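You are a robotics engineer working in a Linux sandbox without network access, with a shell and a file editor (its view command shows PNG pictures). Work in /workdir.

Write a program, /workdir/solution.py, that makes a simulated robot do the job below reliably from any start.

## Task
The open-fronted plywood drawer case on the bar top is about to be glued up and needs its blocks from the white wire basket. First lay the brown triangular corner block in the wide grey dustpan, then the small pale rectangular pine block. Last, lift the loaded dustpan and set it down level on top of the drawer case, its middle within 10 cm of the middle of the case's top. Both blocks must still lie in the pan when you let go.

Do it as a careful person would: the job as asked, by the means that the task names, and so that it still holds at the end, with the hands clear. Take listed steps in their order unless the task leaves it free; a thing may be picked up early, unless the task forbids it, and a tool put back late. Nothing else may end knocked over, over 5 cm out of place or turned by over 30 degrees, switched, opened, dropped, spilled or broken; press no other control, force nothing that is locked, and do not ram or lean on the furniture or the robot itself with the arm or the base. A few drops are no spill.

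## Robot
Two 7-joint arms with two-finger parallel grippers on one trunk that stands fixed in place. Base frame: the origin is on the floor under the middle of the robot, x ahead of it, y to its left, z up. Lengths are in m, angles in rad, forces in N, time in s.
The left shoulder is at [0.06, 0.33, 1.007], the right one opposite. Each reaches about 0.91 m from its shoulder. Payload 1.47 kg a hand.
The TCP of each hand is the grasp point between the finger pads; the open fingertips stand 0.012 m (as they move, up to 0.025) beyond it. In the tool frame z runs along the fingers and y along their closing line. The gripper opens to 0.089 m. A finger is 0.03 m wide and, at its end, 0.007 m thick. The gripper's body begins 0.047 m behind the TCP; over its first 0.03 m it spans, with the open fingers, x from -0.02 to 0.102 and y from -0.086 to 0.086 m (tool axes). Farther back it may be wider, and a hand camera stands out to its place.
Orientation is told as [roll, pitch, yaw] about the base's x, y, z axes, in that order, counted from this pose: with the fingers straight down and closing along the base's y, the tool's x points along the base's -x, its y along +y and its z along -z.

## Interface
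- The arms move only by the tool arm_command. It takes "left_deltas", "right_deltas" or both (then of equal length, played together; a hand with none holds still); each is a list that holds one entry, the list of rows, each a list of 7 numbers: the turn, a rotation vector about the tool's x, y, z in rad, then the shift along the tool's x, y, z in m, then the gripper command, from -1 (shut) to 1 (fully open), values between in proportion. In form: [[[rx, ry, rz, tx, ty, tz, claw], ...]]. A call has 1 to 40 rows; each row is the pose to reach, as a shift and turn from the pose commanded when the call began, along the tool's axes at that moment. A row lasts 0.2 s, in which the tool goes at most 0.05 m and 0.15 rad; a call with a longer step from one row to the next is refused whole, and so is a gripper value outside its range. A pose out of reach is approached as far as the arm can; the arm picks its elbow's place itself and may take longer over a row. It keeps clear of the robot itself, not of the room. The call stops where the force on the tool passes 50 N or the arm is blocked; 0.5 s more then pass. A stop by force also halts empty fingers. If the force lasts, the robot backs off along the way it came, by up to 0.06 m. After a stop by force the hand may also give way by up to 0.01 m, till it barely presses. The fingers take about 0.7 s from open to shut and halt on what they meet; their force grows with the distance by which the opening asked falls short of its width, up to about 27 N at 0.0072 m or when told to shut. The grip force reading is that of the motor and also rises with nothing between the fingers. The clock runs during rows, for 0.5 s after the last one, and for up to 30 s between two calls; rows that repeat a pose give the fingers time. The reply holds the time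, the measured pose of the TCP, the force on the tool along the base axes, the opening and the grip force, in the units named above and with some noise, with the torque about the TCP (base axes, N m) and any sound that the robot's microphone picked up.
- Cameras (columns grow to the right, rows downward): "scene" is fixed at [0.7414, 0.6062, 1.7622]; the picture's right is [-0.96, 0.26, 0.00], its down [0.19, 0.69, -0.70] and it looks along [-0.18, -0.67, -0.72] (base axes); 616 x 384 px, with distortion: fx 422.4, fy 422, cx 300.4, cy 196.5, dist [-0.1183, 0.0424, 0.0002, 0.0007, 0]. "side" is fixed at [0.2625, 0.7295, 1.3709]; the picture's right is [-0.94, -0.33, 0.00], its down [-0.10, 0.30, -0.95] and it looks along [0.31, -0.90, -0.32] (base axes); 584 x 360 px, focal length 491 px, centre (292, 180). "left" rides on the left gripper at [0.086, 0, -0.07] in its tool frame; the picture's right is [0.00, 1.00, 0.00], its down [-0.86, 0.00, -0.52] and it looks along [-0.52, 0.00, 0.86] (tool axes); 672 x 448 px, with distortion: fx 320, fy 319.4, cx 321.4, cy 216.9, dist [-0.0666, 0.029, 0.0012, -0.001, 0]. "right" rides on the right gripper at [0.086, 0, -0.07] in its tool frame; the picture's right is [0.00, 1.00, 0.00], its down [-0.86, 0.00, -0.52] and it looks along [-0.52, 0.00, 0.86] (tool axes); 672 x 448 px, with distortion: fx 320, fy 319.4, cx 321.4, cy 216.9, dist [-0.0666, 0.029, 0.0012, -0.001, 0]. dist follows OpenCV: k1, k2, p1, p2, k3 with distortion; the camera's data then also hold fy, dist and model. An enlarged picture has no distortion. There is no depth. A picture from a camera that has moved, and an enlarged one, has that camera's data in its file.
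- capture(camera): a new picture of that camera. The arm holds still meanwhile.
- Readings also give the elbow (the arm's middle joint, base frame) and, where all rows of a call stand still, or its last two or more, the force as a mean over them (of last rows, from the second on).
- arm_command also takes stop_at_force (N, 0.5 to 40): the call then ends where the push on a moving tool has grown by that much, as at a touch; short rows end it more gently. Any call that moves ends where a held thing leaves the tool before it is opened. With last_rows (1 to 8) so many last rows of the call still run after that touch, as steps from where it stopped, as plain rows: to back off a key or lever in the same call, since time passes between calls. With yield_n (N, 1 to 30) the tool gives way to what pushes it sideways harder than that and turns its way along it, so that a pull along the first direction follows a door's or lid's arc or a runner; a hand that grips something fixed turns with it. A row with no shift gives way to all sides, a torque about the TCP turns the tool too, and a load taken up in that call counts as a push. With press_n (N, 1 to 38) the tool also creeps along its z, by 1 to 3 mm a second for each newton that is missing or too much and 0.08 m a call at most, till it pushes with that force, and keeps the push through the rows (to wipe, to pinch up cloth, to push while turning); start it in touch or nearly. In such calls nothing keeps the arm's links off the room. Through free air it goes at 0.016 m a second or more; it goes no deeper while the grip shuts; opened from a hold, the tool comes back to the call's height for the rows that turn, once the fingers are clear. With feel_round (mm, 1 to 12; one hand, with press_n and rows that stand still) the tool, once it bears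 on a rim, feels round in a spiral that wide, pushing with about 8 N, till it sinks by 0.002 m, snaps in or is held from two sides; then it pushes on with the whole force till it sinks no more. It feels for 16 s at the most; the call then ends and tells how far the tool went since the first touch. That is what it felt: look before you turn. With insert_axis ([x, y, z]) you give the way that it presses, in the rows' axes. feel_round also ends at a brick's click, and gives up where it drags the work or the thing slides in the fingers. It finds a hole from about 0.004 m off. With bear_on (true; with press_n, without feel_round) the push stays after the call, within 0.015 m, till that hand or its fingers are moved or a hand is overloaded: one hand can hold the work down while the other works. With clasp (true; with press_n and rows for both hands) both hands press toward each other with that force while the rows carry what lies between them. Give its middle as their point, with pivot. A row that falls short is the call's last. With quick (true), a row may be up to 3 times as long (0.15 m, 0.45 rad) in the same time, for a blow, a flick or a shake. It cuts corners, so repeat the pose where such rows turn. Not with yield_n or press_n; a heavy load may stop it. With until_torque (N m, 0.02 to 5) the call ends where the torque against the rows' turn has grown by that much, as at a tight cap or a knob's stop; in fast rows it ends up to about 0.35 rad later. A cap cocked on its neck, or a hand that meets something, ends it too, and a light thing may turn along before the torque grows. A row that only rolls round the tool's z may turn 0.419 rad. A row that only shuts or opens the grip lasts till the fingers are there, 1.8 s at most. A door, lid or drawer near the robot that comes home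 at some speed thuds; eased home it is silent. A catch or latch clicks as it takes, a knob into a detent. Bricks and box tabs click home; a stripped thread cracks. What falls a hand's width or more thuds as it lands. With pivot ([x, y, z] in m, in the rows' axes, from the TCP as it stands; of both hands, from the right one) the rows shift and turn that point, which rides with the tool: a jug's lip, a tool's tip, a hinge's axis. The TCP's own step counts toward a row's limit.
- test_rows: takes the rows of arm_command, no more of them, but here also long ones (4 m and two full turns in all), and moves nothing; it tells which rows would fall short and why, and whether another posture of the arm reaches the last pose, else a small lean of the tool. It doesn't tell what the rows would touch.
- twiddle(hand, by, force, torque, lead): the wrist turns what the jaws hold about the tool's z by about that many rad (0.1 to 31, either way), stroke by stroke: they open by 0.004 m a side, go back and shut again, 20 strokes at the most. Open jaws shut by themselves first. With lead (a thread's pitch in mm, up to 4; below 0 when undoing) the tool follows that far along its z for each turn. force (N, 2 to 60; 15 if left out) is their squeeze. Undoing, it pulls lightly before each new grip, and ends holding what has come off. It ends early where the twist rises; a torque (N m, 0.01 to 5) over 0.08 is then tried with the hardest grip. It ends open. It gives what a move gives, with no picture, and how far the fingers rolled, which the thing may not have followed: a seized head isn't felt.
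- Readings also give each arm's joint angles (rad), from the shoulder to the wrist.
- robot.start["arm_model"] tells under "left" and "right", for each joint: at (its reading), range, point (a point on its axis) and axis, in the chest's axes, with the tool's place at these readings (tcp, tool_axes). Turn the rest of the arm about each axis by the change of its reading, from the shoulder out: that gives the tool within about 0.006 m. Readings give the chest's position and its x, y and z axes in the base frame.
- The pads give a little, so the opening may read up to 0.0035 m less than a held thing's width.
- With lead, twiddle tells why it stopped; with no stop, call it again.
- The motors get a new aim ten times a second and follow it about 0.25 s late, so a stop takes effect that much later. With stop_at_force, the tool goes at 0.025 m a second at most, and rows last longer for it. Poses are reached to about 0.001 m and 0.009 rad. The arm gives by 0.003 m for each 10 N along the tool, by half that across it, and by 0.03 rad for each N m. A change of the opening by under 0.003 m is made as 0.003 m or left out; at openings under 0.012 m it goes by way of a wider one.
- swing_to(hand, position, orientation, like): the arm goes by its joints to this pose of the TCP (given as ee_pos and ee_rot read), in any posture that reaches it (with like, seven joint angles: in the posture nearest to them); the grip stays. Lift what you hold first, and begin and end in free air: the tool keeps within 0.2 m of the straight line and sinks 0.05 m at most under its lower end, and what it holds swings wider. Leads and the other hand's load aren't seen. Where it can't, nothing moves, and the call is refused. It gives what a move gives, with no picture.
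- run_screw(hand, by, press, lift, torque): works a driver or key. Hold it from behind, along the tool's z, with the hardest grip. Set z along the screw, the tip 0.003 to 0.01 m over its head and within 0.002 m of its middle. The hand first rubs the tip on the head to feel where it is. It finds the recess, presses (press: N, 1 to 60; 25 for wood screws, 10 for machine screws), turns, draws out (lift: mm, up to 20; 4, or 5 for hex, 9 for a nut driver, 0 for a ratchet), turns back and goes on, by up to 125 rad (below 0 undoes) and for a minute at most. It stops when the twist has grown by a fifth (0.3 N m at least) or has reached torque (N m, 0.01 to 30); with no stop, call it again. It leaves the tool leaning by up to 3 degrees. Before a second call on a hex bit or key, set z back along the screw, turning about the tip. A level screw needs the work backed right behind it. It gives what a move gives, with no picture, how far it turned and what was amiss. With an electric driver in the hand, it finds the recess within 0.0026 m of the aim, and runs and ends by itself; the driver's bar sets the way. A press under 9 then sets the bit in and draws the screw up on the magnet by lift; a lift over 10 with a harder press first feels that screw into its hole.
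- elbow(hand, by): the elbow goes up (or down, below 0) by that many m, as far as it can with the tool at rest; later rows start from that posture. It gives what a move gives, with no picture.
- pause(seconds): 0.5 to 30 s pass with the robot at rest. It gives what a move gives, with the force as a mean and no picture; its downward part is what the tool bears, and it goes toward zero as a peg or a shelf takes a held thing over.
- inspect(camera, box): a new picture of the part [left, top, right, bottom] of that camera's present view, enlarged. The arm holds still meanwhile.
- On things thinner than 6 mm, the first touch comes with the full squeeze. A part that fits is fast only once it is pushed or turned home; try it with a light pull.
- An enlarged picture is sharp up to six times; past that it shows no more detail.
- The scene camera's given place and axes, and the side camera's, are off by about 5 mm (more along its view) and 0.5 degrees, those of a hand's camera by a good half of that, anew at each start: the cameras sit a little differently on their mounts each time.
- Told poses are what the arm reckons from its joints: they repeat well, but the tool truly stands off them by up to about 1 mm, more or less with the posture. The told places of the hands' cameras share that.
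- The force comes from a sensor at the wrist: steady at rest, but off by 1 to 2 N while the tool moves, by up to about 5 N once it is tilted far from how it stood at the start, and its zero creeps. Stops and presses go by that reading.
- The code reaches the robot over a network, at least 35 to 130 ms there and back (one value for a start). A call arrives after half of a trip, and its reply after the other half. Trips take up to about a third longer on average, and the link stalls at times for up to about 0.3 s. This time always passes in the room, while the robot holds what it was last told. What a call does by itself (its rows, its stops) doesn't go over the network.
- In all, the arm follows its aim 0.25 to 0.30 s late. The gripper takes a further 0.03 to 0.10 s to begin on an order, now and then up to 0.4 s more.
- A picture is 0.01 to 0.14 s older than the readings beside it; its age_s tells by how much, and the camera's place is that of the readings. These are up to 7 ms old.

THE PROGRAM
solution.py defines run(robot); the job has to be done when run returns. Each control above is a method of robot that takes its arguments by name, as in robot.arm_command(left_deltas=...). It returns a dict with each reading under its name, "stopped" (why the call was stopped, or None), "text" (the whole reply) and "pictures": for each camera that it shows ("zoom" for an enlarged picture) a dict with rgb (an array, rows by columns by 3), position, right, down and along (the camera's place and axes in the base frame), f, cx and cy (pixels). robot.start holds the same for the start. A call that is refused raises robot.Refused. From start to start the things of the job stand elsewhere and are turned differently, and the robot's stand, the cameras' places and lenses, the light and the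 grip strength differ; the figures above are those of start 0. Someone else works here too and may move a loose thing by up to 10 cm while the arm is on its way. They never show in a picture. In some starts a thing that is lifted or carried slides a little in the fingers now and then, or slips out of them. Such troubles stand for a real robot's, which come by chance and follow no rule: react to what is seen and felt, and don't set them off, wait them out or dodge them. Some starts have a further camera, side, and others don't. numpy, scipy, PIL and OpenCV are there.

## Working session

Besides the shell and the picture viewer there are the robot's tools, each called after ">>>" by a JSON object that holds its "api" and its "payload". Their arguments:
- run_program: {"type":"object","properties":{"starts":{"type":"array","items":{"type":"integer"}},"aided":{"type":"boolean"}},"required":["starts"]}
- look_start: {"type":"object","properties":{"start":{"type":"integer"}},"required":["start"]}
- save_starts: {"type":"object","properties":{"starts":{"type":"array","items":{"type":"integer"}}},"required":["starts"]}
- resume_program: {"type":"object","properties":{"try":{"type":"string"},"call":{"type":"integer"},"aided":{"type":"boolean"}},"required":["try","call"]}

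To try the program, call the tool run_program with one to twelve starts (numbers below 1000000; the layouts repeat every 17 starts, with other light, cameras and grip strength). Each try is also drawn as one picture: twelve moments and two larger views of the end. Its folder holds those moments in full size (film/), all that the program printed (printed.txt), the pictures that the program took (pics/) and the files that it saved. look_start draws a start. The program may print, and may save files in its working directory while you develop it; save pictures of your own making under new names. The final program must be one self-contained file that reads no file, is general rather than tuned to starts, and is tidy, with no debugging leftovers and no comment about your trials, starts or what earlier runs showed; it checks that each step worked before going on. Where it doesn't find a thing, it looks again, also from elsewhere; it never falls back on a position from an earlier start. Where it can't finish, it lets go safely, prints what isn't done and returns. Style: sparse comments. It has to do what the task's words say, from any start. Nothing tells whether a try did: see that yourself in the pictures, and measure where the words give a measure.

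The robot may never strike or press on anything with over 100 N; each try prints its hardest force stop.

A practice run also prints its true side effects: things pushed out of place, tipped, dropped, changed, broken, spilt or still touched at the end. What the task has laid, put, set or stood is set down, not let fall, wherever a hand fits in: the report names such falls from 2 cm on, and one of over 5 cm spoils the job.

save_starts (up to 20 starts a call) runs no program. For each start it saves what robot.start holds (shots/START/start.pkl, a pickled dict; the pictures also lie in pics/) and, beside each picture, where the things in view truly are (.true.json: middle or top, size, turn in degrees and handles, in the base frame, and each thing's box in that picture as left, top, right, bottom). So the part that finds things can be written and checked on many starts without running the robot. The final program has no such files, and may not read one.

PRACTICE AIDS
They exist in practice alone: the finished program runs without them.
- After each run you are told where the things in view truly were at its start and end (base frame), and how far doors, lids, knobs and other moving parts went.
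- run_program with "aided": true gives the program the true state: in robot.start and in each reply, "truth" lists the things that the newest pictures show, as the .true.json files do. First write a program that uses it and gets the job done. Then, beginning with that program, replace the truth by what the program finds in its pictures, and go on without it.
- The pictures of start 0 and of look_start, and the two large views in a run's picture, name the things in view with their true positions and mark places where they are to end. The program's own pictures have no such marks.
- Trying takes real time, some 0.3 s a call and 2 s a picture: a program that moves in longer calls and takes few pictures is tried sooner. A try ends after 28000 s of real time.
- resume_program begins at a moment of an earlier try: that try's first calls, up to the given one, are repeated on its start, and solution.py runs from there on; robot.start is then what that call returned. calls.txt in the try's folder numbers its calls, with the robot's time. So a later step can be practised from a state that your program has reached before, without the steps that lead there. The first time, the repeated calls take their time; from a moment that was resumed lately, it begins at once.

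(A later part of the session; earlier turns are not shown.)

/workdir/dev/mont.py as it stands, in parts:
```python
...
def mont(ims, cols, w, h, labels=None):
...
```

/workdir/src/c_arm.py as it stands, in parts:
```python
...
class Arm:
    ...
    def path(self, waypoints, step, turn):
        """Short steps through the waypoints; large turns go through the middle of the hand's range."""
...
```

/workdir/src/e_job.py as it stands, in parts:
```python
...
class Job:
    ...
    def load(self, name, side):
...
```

>>> {"api": "resume_program", "payload": {"try": "014_start31", "call": 42, "aided": true}}

```text
start 31: the program ran to its end; ended at 122 s after 33 calls; force stops 0; side effects: none; picture: runs/015_start31/film.png
truly, at the start (base frame, m): corner block middle [0.55, 0.19, 0.92], turned -90.0 degrees; dustpan middle [0.533, -0.248, 0.927], turned -65.0 degrees; pine block middle [0.55, 0.33, 0.91], turned 0.0 degrees; plywood drawer case middle [0.888, -0.223, 0.965], turned 95.0 degrees; dishwasher start button middle [0.4, -0.22, 0.819], slid to -0.0 (shut 0.0, open 0.002); freezer basket middle [0.55, 0.26, 0.98], turned 0.0 degrees; cancel button middle [0.4, -0.125, 0.815], slid to -0.0 (shut 0.0, open 0.002)
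truly, at the end (base frame, m): corner block middle [0.519, 0.153, 0.92], turned -92.0 degrees; dustpan middle [0.476, -0.107, 0.927], turned -5.0 degrees; pine block middle [0.552, 0.358, 0.91], turned -1.0 degrees; plywood drawer case middle [0.888, -0.223, 0.965], turned 95.0 degrees; freezer basket middle [0.55, 0.26, 0.98], turned 0.0 degrees; tape hook middle [0.583, 0.488, 0.917], slid to -0.0 (shut 0.0, open 0.6); tape measure lock middle [0.63, 0.484, 0.917], slid to 0.0 (shut 0.0, open 0.013); tape measure middle [0.618, 0.531, 0.917], turned -90.0 degrees; battery pack middle [0.852, 0.448, 0.933], turned 0.0 degrees; short bar clamp trigger middle [0.635, 0.652, 0.91], turned to -0.0 degrees (shut 0.0, open 24.0); short bar clamp release button middle [0.689, 0.668, 0.927], slid to -0.0 (shut 0.0, open 0.003); cordless driver middle [0.84, 0.558, 0.928], turned 0.0 degrees; short bar clamp jaw middle [0.68, 0.677, 0.91], slid to 0.015 (shut 0.0, open 0.167)
truly, parts that move: dishwasher start button slides from 0 (shut) to 2 (open) mm: -0 at the start, -0 to -0 on the way, -0 at the end; cancel button slides from 0 (shut) to 2 (open) mm: -0 at the start, -0 to -0 on the way, -0 at the end; rinse program button slides from 0 (shut) to 2 (open) mm: -0 at the start, -0 to -0 on the way, -0 at the end; rapid program button slides from 0 (shut) to 2 (open) mm: -0 at the start, -0 to -0 on the way, -0 at the end; glass program button slides from 0 (shut) to 2 (open) mm: -0 at the start, -0 to -0 on the way, -0 at the end; eco program button slides from 0 (shut) to 2 (open) mm: -0 at the start, -0 to -0 on the way, -0 at the end; normal program button slides from 0 (shut) to 2 (open) mm: -0 at the start, -0 to -0 on the way, -0 at the end; heavy program button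 slides from 0 (shut) to 2 (open) mm: -0 at the start, -0 to -0 on the way, -0 at the end
    [('corner', [0.502, 0.153, 0.92], -90.0, 0), ('pine b', [0.55, 0.33, 0.91], 0.0, 0), ('freeze', [0.55, 0.26, 0.98], 0.0, 0)] [0.0, 0.4, 0.3] [0.524 0.215 1.12 ]
    [('corner', [0.502, 0.153, 0.92], -90.0, 0), ('pine b', [0.55, 0.33, 0.91], 0.0, 0), ('freeze', [0.55, 0.26, 0.98], 0.0, 0)] [0.0, 0.4, 0.6] [0.524 0.216 1.12 ]
room 0.007999999999999917 0.038999999999999944
left 0.010145796439300584 [0.0, 0.2, 1.0]
None
    [('corner', [0.519, 0.153, 0.92], -92.0, 0), ('pine b', [0.55, 0.33, 0.91], 0.0, 0), ('freeze', [0.55, 0.26, 0.98], 0.0, 0)] [-2.0, 0.1, 3.8] [0.552 0.191 0.963]
    [('corner', [0.519, 0.153, 0.92], -92.0, 0), ('pine b', [0.55, 0.33, 0.91], 0.0, 0), ('freeze', [0.55, 0.26, 0.98], 0.0, 0)] [0.0, 0.2, 0.3] [0.551 0.192 1.12 ]
room -0.017840731841010128 0.005875533282466948
left 0.02894352104643631 [0.2, 0.5, 0.6]
None
    [('corner', [0.519, 0.153, 0.92], -92.0, 0), ('pine b', [0.55, 0.33, 0.91], 0.0, 0), ('freeze', [0.55, 0.26, 0.98], 0.0, 0)] [0.0, 0.1, 0.4] [0.514 0.208 0.972]
    [('corner', [0.519, 0.153, 0.92], -92.0, 0), ('pine b', [0.55, 0.33, 0.91], 0.0, 0), ('freeze', [0.55, 0.26, 0.98], 0.0, 0)] [0.2, 0.2, -0.1] [0.514 0.208 1.12 ]
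room 0.040999999999999946 0.010000000000000016
left 0.010045840600005808 [0.1, 0.4, 1.2]
None
    [('corner', [0.519, 0.153, 0.92], -92.0, 0), ('pine b', [0.551, 0.361, 0.91], -1.0, 0), ('freeze', [0.55, 0.26, 0.98], 0.0, 0)] [0.1, -1.9, 4.5] [0.55  0.369 0.945]
    [('corner', [0.519, 0.153, 0.92], -92.0, 0), ('pine b', [0.551, 0.361, 0.91], -1.0, 0), ('freeze', [0.55, 0.26, 0.98], 0.0, 0)] [-0.1, 0.4, 0.7] [0.55  0.37  1.118]
room 0.039999999999999945 0.039999999999999945
left 0.015991377935200862 [0.4, 0.4, 0.9]
None
    [('corner', [0.519, 0.153, 0.92], -92.0, 0), ('pine b', [0.552, 0.358, 0.91], -1.0, 0), ('freeze', [0.55, 0.26, 0.98], 0.0, 0)] [0.1, 0.3, 0.2] [0.55  0.308 0.934]
    [('corner', [0.519, 0.153, 0.92], -92.0, 0), ('pine b', [0.552, 0.358, 0.91], -1.0, 0), ('freeze', [0.55, 0.26, 0.98], 0.0, 0)] [0.2, 0.2, -0.5] [0.549 0.308 1.12 ]
```

```bash
cd /workdir; cat > dev/t3.py <<'EOF'
import sys,pickle,numpy as np,cv2
sys.path.insert(0,'dev'); from mont import mont
ims=[];L=[]
for a in sys.argv[1:]:
    f,c=a.split(':'); p=pickle.load(open(f,'rb'))['pictures'][c]; rgb=p['rgb']
    lg=np.log(cv2.GaussianBlur(rgb.astype(np.float32),(0,0),0.8)+8); C=lg[...,0]*0.5+lg[...,1]*0.5-lg[...,2]; Y=lg.mean(2)
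    m=(Y>np.percentile(Y,50))&(C>np.percentile(C,40)); c0=np.median(C[m]); y0=np.median(Y[m]); print(a,c0,np.exp(y0))
    ims+=[rgb[:,:,::-1],cv2.applyColorMap(np.clip((C-c0)*280+90,0,255).astype(np.uint8),cv2.COLORMAP_TURBO)]; L+=[f[9:17]+c,'']
cv2.imwrite('dev/m1.png',mont(ims,4,490,327,L))
EOF
python3 dev/t3.py runs/014_start{23,25,26,29,30,33}/v00_survey.pkl:left runs/014_start{24,32}/v00_survey.pkl:right
```

```text
runs/014_start23/v00_survey.pkl:left 0.04304266 218.98207
runs/014_start25/v00_survey.pkl:left 0.08172655 226.82668
runs/014_start26/v00_survey.pkl:left 0.0641408 201.04558
runs/014_start29/v00_survey.pkl:left 0.018785715 214.74422
runs/014_start30/v00_survey.pkl:left 0.04021263 234.09814
runs/014_start33/v00_survey.pkl:left 0.05477643 211.29158
runs/014_start24/v00_survey.pkl:right 0.012648106 210.77756
runs/014_start32/v00_survey.pkl:right 0.011792183 200.41644
```

View /workdir/dev/m1.png

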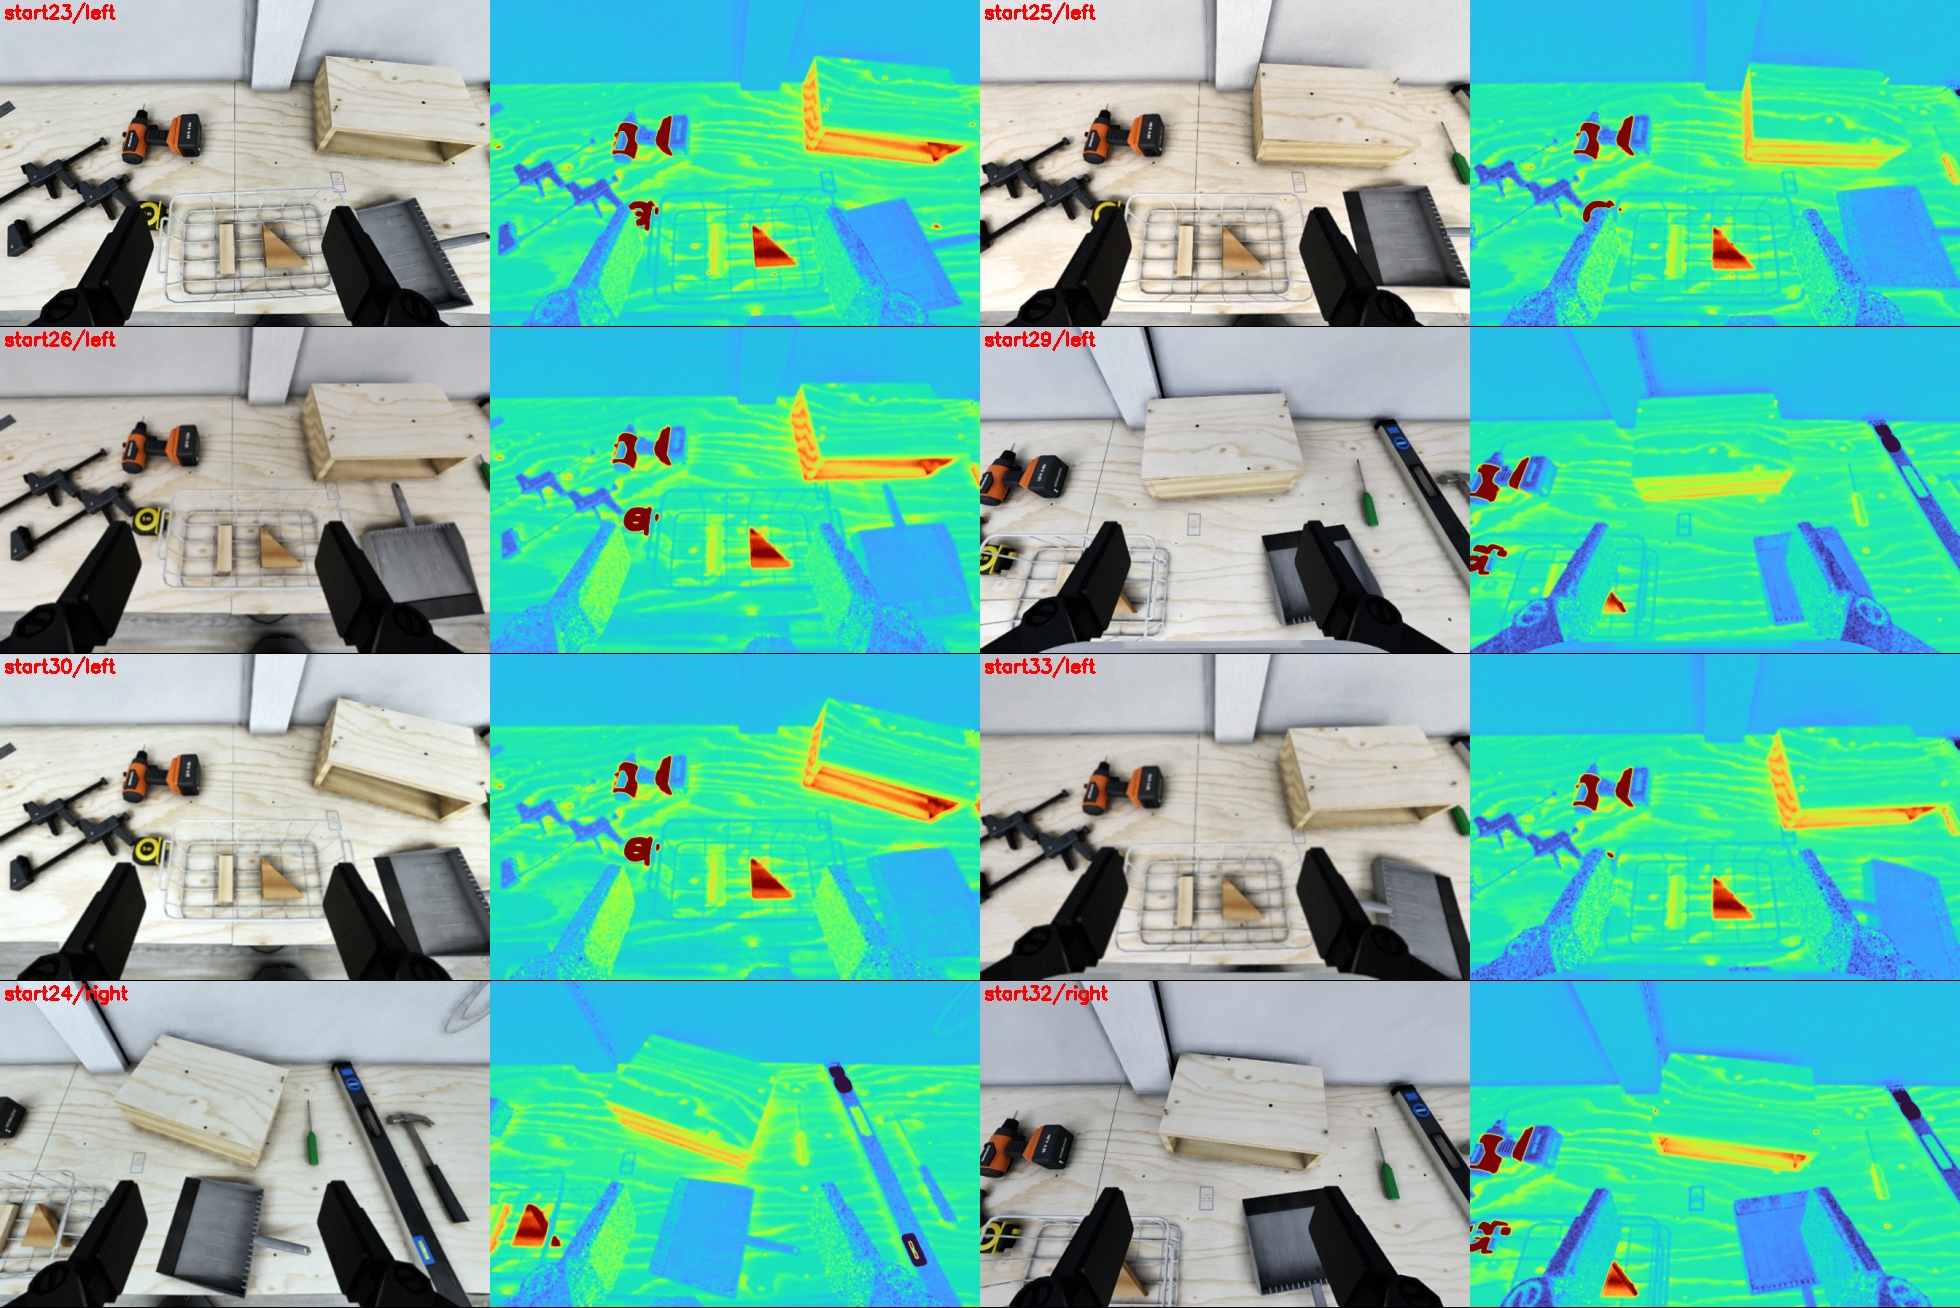

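```bash
cd /workdir; ls -la . src dev; wc -l src/* dev/*.py
```

```text
.:
total 64
drwxr-xr-x  9 agent agent  4096 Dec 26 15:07 .
drwxr-xr-x 22 root  root   4096 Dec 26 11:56 ..
drwxr-xr-x  2 agent agent  4096 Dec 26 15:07 __pycache__
drwxr-xr-x  2 agent agent  4096 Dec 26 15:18 dev
drwxr-xr-x  2 agent agent  4096 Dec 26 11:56 pics
drwxr-xr-x 44 agent agent  4096 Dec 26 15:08 runs
drwxr-xr-x 18 agent agent  4096 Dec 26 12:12 shots
-rw-r--r--  1 agent agent 28579 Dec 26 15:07 solution.py
drwxr-xr-x  2 agent agent  4096 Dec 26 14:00 src
drwxr-xr-x  3 agent agent  4096 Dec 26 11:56 start0

dev:
total 7776
drwxr-xr-x 2 agent agent    4096 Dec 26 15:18 .
drwxr-xr-x 9 agent agent    4096 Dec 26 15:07 ..
-rw-r--r-- 1 agent agent    2087 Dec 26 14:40 ana.py
-rw-r--r-- 1 agent agent    2750 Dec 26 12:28 base.py
-rwxr-xr-x 1 agent agent     565 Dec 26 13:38 build.sh
-rw-r--r-- 1 agent agent    1755 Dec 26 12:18 cam.py
-rw-r--r-- 1 agent agent     951 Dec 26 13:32 dbg.py
-rw-r--r-- 1 agent agent    1280 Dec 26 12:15 e1.py
-rw-r--r-- 1 agent agent    2048 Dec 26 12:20 e2.py
-rw-r--r-- 1 agent agent     992 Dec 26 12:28 e3.py
-rw-r--r-- 1 agent agent    1789 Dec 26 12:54 e4.py
-rw-r--r-- 1 agent agent    1809 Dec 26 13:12 e5.py
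-rw-r--r-- 1 agent agent    4339 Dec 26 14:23 fake.py
-rw-r--r-- 1 agent agent    1034 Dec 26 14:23 gripmap.py
-rw-r--r-- 1 agent agent     908 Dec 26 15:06 inpan.py
-rwxr-xr-x 1 agent agent     256 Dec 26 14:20 lg.sh
-rw-r--r-- 1 agent agent    1872 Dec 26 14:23 logwrap.py
-rw-r--r-- 1 agent agent 3782645 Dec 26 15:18 m1.png
-rw-r--r-- 1 agent agent 4063046 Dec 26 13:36 m2.png
-rw-r--r-- 1 agent agent     265 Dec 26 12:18 mm.py
-rw-r--r-- 1 agent agent     880 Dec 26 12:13 mont.py
-rw-r--r-- 1 agent agent    1699 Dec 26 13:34 offplan.py
-rw-r--r-- 1 agent agent    1538 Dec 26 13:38 stub.py
-rw-r--r-- 1 agent agent     719 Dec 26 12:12 summ.py
-rw-r--r-- 1 agent agent    1134 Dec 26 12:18 t1.py
-rw-r--r-- 1 agent agent     684 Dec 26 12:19 t2.py
-rw-r--r-- 1 agent agent     613 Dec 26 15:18 t3.py
-rw-r--r-- 1 agent agent     532 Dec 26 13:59 vm.py
-rw-r--r-- 1 agent agent    1305 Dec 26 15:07 x1.py

src:
total 48
drwxr-xr-x 2 agent agent  4096 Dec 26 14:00 .
drwxr-xr-x 9 agent agent  4096 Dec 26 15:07 ..
-rw-r--r-- 1 agent agent  5909 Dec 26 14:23 a_geometry.py
-rw-r--r-- 1 agent agent  8587 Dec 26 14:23 c_arm.py
-rw-r--r-- 1 agent agent 11240 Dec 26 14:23 d_plan.py
-rw-r--r-- 1 agent agent  6161 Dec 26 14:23 e_job.py
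  155 src/a_geometry.py
  187 src/c_arm.py
  259 src/d_plan.py
  149 src/e_job.py
   27 dev/ana.py
   53 dev/base.py
   30 dev/cam.py
   15 dev/dbg.py
   26 dev/e1.py
   38 dev/e2.py
   19 dev/e3.py
   37 dev/e4.py
   32 dev/e5.py
   63 dev/fake.py
   18 dev/gripmap.py
   13 dev/inpan.py
   32 dev/logwrap.py
    5 dev/mm.py
   18 dev/mont.py
   25 dev/offplan.py
   24 dev/stub.py
   12 dev/summ.py
   21 dev/t1.py
   15 dev/t2.py
    9 dev/t3.py
   10 dev/vm.py
   20 dev/x1.py
 1312 total
```

```bash
cd /workdir; cat src/a_geometry.py src/c_arm.py
```

```text
"""Lay the corner block, then the pine block, in the dustpan and set the pan on the drawer case."""
from dataclasses import dataclass
from functools import cache
from itertools import product

import cv2
import numpy as np
from scipy.spatial.transform import Rotation

BAR = 0.895             # height of the bar top
CRUISE = 1.17           # TCP height that clears everything on the bar
FULL_OPEN = 0.0887
CASE_HEIGHT = 0.14
SCREW_HEIGHT = 0.025    # screws may stand proud near the ends of the case's top
BASKET_FLOOR, BASKET_RIM, BASKET_TOP = 0.006, 0.154, 0.172
PAN_BACK, PAN_STRIP, PAN_LIP, PAN_SIDE = -0.043, 0.128, 0.1715, 0.1225
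PAN_FLOOR, PAN_WALL, PAN_TOP = 0.003, 0.05, 0.064
HANDLE_END, HANDLE_RADIUS, HANDLE_AXIS = -0.1715, 0.011, 0.045
CORNER, PINE, PAN, BASKET, CASE = "corner block", "pine block", "dustpan", "basket", "drawer case"
HANDS = ("left", "right")


class Setback(Exception):
    """A step did not go as planned."""


# ---------------------------------------------------------------- geometry

def frame(x=0.0, y=0.0, z=0.0, yaw=0.0):
    c, s = np.cos(yaw), np.sin(yaw)
    return np.array([[c, -s, 0, x], [s, c, 0, y], [0, 0, 1, z], [0, 0, 0, 1.0]])


def tool_pose(position, heading, tilt=0.0, roll=0.0):
    """The hand camera lies toward heading; tilt swings the fingers that way."""
    pose = frame(*position)
    pose[:3, :3] = Rotation.from_euler("ZYX", [heading, -tilt, roll]).as_matrix() * [1, -1, -1]
    return pose


def tool_angles(pose):
    return Rotation.from_matrix(pose[:3, :3] * [1, -1, -1]).as_euler("ZYX") * [1, -1, 1]


def yaw_of(pose):
    return np.arctan2(pose[..., 1, 0], pose[..., 0, 0])


def wrap(angle):
    return (angle + np.pi) % (2 * np.pi) - np.pi


def unit(vectors):
    return vectors / np.linalg.norm(vectors, axis=-1, keepdims=True)


def raised(pose, by):
    return frame(z=by) @ pose


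def at_height(pose, z):
    pose = pose.copy()
    pose[..., 2, 3] = z
    return pose


def moved(pose, points):
    """Points (n x 2 or n x 3) of a frame, or of a stack of frames, in the parent frame."""
    k = points.shape[-1]
    return points @ np.swapaxes(pose[..., :k, :k], -1, -2) + pose[..., None, :k, 3]


def apart(a, b):
    """Distance and angle between two poses."""
    turn = Rotation.from_matrix(a[:3, :3].T @ b[:3, :3]).magnitude()
    return np.linalg.norm(a[:3, 3] - b[:3, 3]), turn


def box(x0, x1, y0, y1):
    return np.array([[x0, y0], [x1, y0], [x1, y1], [x0, y1]], float)


def along_edges(polygon, step):
    ends = zip(polygon, np.roll(polygon, -1, axis=0))
    return np.vstack([np.linspace(a, b, int(np.linalg.norm(b - a) / step) + 1, endpoint=False)
                      for a, b in ends])


def outside(polygon, points):
    """How far points lie outside a convex, counter-clockwise polygon (below 0: inside)."""
    edges = np.roll(polygon, -1, axis=0) - polygon
    normals = unit(edges[:, ::-1] * [1, -1])
    return (points[..., :2] @ normals.T - (normals * polygon).sum(1)).max(-1)


OUTLINE = {
    CORNER: np.array([[-0.05, -0.05], [0.05, -0.05], [-0.05, 0.05]]),
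    PINE: box(-0.0575, 0.0575, -0.0175, 0.0175),
    PAN: box(PAN_BACK, PAN_LIP, -PAN_SIDE, PAN_SIDE),
    BASKET: box(-0.1, 0.1, -0.18, 0.18),
    CASE: box(-0.2, 0.2, -0.13, 0.13),
}
HANDLE = box(HANDLE_END, PAN_BACK, -HANDLE_RADIUS, HANDLE_RADIUS)
THICKNESS = {CORNER: 0.038, PINE: 0.019}
SOLIDS = {
    CORNER: [(OUTLINE[CORNER], THICKNESS[CORNER])],
    PINE: [(OUTLINE[PINE], THICKNESS[PINE])],
    PAN: [(box(PAN_BACK, PAN_BACK + 0.012, -PAN_SIDE, PAN_SIDE), PAN_WALL), (HANDLE, PAN_TOP),
          (box(PAN_BACK, PAN_LIP, -PAN_SIDE, 0.003 - PAN_SIDE), PAN_WALL),
          (box(PAN_BACK, PAN_LIP, PAN_SIDE - 0.003, PAN_SIDE), PAN_WALL)],
    BASKET: [(box(-0.104, -0.097, -0.18, 0.18), BASKET_RIM), (box(0.097, 0.104, -0.18, 0.18), BASKET_RIM),
             (box(-0.1, 0.1, -0.197, -0.177), BASKET_TOP), (box(-0.1, 0.1, 0.177, 0.197), BASKET_TOP)],
    CASE: [(OUTLINE[CASE], CASE_HEIGHT)],
}


def solids(poses, names):
    """The named things as upright prisms: outline and height of the top."""
    return [(moved(poses[name], outline), poses[name][2, 3] + top)
            for name in names if name in poses for outline, top in SOLIDS[name]]


def clearance(points, radii, prisms):
    gap = np.full(points.shape[:-1], 1.0)
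    for outline, top in prisms:
        gap = np.minimum(gap, np.maximum(outside(outline, points), points[..., 2] - top))
    return (gap - radii).min(-1)


def fingertip(opening):
    """How far the fingertips stand beyond the TCP; they advance on an arc as they shut."""
    return np.sqrt(0.055 ** 2 - (opening / 2 - 0.009) ** 2) - 0.03


@cache
def hand_spheres(opening):
    """Centres (tool frame) and radii of spheres that cover the hand."""
    y, tip = opening / 2, fingertip(opening)
    limbs = [((0, -0.032, -0.069), (0, 0.032, -0.069), 0.024),
             ((0, -0.02, -0.105), (0, 0.02, -0.105), 0.036),
             ((0, -0.013, -0.16), (0, 0.013, -0.16), 0.04),
             ((0, 0, -0.2), (0, 0, -0.25), 0.048),
             ((0.04, 0, -0.125), (0.085, 0, -0.093), 0.009)]
    for s in (-1, 1):
        limbs += [((-0.049, s * 0.012, -0.088), (-0.049, s * 0.012, -0.116), 0.008),
                  ((0.097, s * 0.006, -0.075), (0.105, s * 0.006, -0.09), 0.008),
                  ((-0.012, s * (y + 0.0035), tip - 0.003), (0.012, s * (y + 0.0035), tip - 0.003), 0.004),
                  ((-0.009, s * (y + 0.007), tip - 0.018), (0.009, s * (y + 0.007), tip - 0.018), 0.007),
                  ((-0.008, s * (y + 0.009), tip - 0.04), (0.008, s * (y + 0.009), tip - 0.04), 0.009),
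                  ((0, s * (y + 0.012), tip - 0.05), (0, s * (y + 0.035), tip - 0.083), 0.009)]
    spheres = np.array([[*centre, r] for a, b, r in limbs
                        for centre in np.linspace(a, b, int(np.linalg.norm(np.subtract(a, b)) / (2 * r)) + 2)])
    return spheres[:, :3], spheres[:, 3]


# ---------------------------------------------------------------- arms

class Arm:
    STRETCH = 0.632     # greatest shoulder-to-wrist distance that is planned with
    TWIST = 2.6         # greatest turn of the hand from the middle of its range

    def __init__(self, robot, name, readings):
        self.robot, self.name, self.readings = robot, name, readings
        model = robot.start["arm_model"][name]
        self.shoulder = np.add(model["point"][0], robot.start["chest position"])
        self.winding = -np.sign(np.dot(model["axis"][6], model["tool_axes"][2]))
        self.opening = FULL_OPEN
        self.holding = None

    @property
    def pose(self):
        pose = frame(*self.readings[self.name + "_ee_pos"])
        pose[:3, :3] = Rotation.from_euler("xyz", self.readings[self.name + "_ee_rot"]).as_matrix() * [-1, 1, -1]
        return pose

    @property
    def gap(self):
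        return self.readings[self.name + "_finger_gap"]

    def bearing(self, point):
        return np.arctan2(point[1] - self.shoulder[1], point[0] - self.shoulder[0])

    def wrist(self, poses):
        """Centre of the wrist and twist of the hand at these tool poses."""
        axis = poses[..., :3, 2]
        knuckle = poses[..., :3, 3] - 0.247 * axis
        outward = knuckle - self.shoulder
        outward = unit(outward - axis * (outward * axis).sum(-1, keepdims=True))
        twist = np.arccos(np.clip((outward * poses[..., :3, 0]).sum(-1), -1, 1))
        return knuckle - 0.076 * outward, twist

    def strain(self, *poses):
        """A cost that grows toward the limits of the arm and is infinite beyond them."""
        cost = 0.0
        for pose in poses:
            wrist, twist = self.wrist(pose)
            stretch = np.linalg.norm(wrist - self.shoulder, axis=-1)
            radius = np.linalg.norm((wrist - self.shoulder)[..., :2], axis=-1)
            here = 30 * np.maximum(stretch - 0.59, 0) + np.maximum(twist - 1.6, 0) + 0.1 * twist
            possible = (stretch < self.STRETCH) & (radius > 0.17) & (twist < self.TWIST)
            cost = np.maximum(cost, np.where(possible, here, np.inf))
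        return cost

    def room(self, poses, opening, prisms):
        """Least distance from the hand and wrist at these poses to the prisms."""
        centres, radii = hand_spheres(opening)
        points = np.concatenate([moved(poses, centres), self.wrist(poses)[0][..., None, :]], axis=-2)
        return clearance(points, np.append(radii, 0.06), prisms)

    def eased(self, pose):
        """The pose with the fingers swung outward as far as it takes to reach it."""
        bearing = self.bearing(pose[:3, 3])
        axis = np.array([np.sin(bearing), -np.cos(bearing), 0])
        for swing in np.arange(0, 1.0, 0.05):
            trial = pose.copy()
            trial[:3, :3] = Rotation.from_rotvec(swing * axis).as_matrix() @ pose[:3, :3]
            if np.linalg.norm(self.wrist(trial)[0] - self.shoulder) < self.STRETCH - 0.01:
                break
        return trial

    def coordinates(self, pose, twist=0.0):
        """Position and angles of a pose, with the heading wound as near to this twist of the hand as can be."""
        heading, tilt, roll = tool_angles(pose)
        centre = self.bearing(pose[:3, 3]) + twist
        return np.array([*pose[:3, 3], centre + wrap(heading - centre), tilt, roll])

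    def between(self, a, b, count):
        return [tool_pose(v[:3], *v[3:]) for v in np.linspace(a, b, count + 1)]

    def path(self, waypoints, step, turn):
        """Short steps through the waypoints; large turns go through the middle of the hand's range."""
        poses, last = [], self.coordinates(self.pose, self.winding * self.readings[self.name + "_joint angles"][6])
        for waypoint in waypoints:
            goal = self.coordinates(waypoint)
            if abs(wrap(goal[3] - last[3])) < 0.3:
                goal[3] = last[3] + wrap(goal[3] - last[3])
            probes = self.between(last, goal, 8)
            need = 8 * np.max([apart(a, b) for a, b in zip(probes, probes[1:])], axis=0) / [step, turn]
            poses += self.between(last, goal, int(need.max()) + 1)[1:]
            last = goal
        return poses

    def send(self, poses, **options):
        origin, rows = np.linalg.inv(self.pose), []
        claw = 2 * self.opening / FULL_OPEN - 1
        for pose in poses:
            delta = origin @ pose
            rows.append([float(v) for v in (*Rotation.from_matrix(delta[:3, :3]).as_rotvec(), *delta[:3, 3], claw)])
        reply = self.robot.arm_command(**{self.name + "_deltas": [rows]}, **options)
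        self.readings.update(reply)
        return reply["stopped"]

    def move(self, *waypoints, step=0.04, turn=0.12):
        """Go through free air; raises if the arm is stopped, falls short or loses its load."""
        poses = self.path(waypoints, step, turn)
        chunk = min(40, int(2.8 / turn))
        for i in range(0, len(poses), chunk):
            stopped = self.send(poses[i:i + chunk])
            self.check_hold()
            shift, angle = apart(self.pose, poses[i:i + chunk][-1])
            if stopped or shift > 0.012 or angle > 0.08:
                raise Setback(f"the {self.name} arm did not arrive ({stopped or 'out of reach'})")

    def feel(self, goal, force):
        """Creep toward the goal until something is touched; returns the distance left."""
        poses = self.path([goal], 0.005, 0.05)
        for i in range(0, len(poses), 40):
            if self.send(poses[i:i + 40], stop_at_force=force):
                break
        return apart(self.pose, goal)[0]

    def set_fingers(self, opening):
        self.opening = opening
        self.send([self.pose])

    def check_hold(self):
        if self.holding and self.gap < max(self.holding.width - 0.012, 0.001):
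            lost, self.holding = self.holding, None
            raise Setback(f"the {lost.name} slipped out of the fingers")

    def grasp(self, grip):
        self.set_fingers(0.0)
        if self.gap < 0.001 or abs(self.gap - grip.width) > 0.005:
            self.set_fingers(grip.opening)
            raise Setback(f"the fingers did not close well on the {grip.name}")
        self.holding = grip

    def release(self):
        opening, self.holding = self.holding.opening, None
        self.set_fingers(opening)

    def raise_elbow(self):
        """Keep the elbow at its highest, so that the links stay off the things on the bar."""
        axis = unit(self.wrist(self.pose)[0] - self.shoulder)
        elbow = self.readings[self.name + "_elbow"] - self.shoulder
        elbow -= axis * (elbow @ axis)
        sag = np.linalg.norm(elbow) * np.linalg.norm(axis[:2]) - elbow[2]
        print(f"sag {sag:.3f}")
        if sag > 0.015:
            self.readings.update(self.robot.elbow(hand=self.name, by=float(sag)))

    def swing(self, goal):
        """Go by the joints into the posture that has the elbow up."""
        bearing = self.bearing(self.wrist(goal)[0])
        like = [-self.winding * bearing, 0.3, 0, 1.2, 0, 1.8, self.winding * wrap(tool_angles(goal)[0] - bearing)]
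        angles = Rotation.from_matrix(goal[:3, :3] * [-1, 1, -1]).as_euler("xyz")
        try:
            self.readings.update(self.robot.swing_to(
                hand=self.name, position=goal[:3, 3].tolist(), orientation=angles.tolist(), like=list(map(float, like))))
        except self.robot.Refused as e:
            print("swing refused", e)
        shift, angle = apart(self.pose, goal)
        if shift > 0.005 or angle > 0.05:
            self.move(goal)

    def travel(self, goal):
        """Rise to cruising height, cross over and come straight down to the goal."""
        start = self.pose
        shift, angle = apart(start, goal)
        if shift < 0.005 and angle < 0.03:
            return
        if np.linalg.norm((goal - start)[:2, 3]) < 0.03 and angle < 0.5:
            return self.move(goal)
        first, last = (self.eased(at_height(pose, CRUISE)) if pose[2, 3] < CRUISE - 0.005 else pose
                       for pose in (start, goal))
        if self.holding:
            self.move(first, last)
        else:
            if first is not start:
                self.move(first)
            self.swing(last)
        self.raise_elbow()
        if last is not goal:
            self.move(goal)

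    def overlook(self):
        side = np.sign(self.shoulder[1])
        self.travel(tool_pose((0.45, side * 0.26, 1.41), 0, 1.0))

    def park(self):
        side = np.sign(self.shoulder[1])
        self.travel(tool_pose((0.42, side * 0.56, 1.38), -side * 0.6, 1.0))
```

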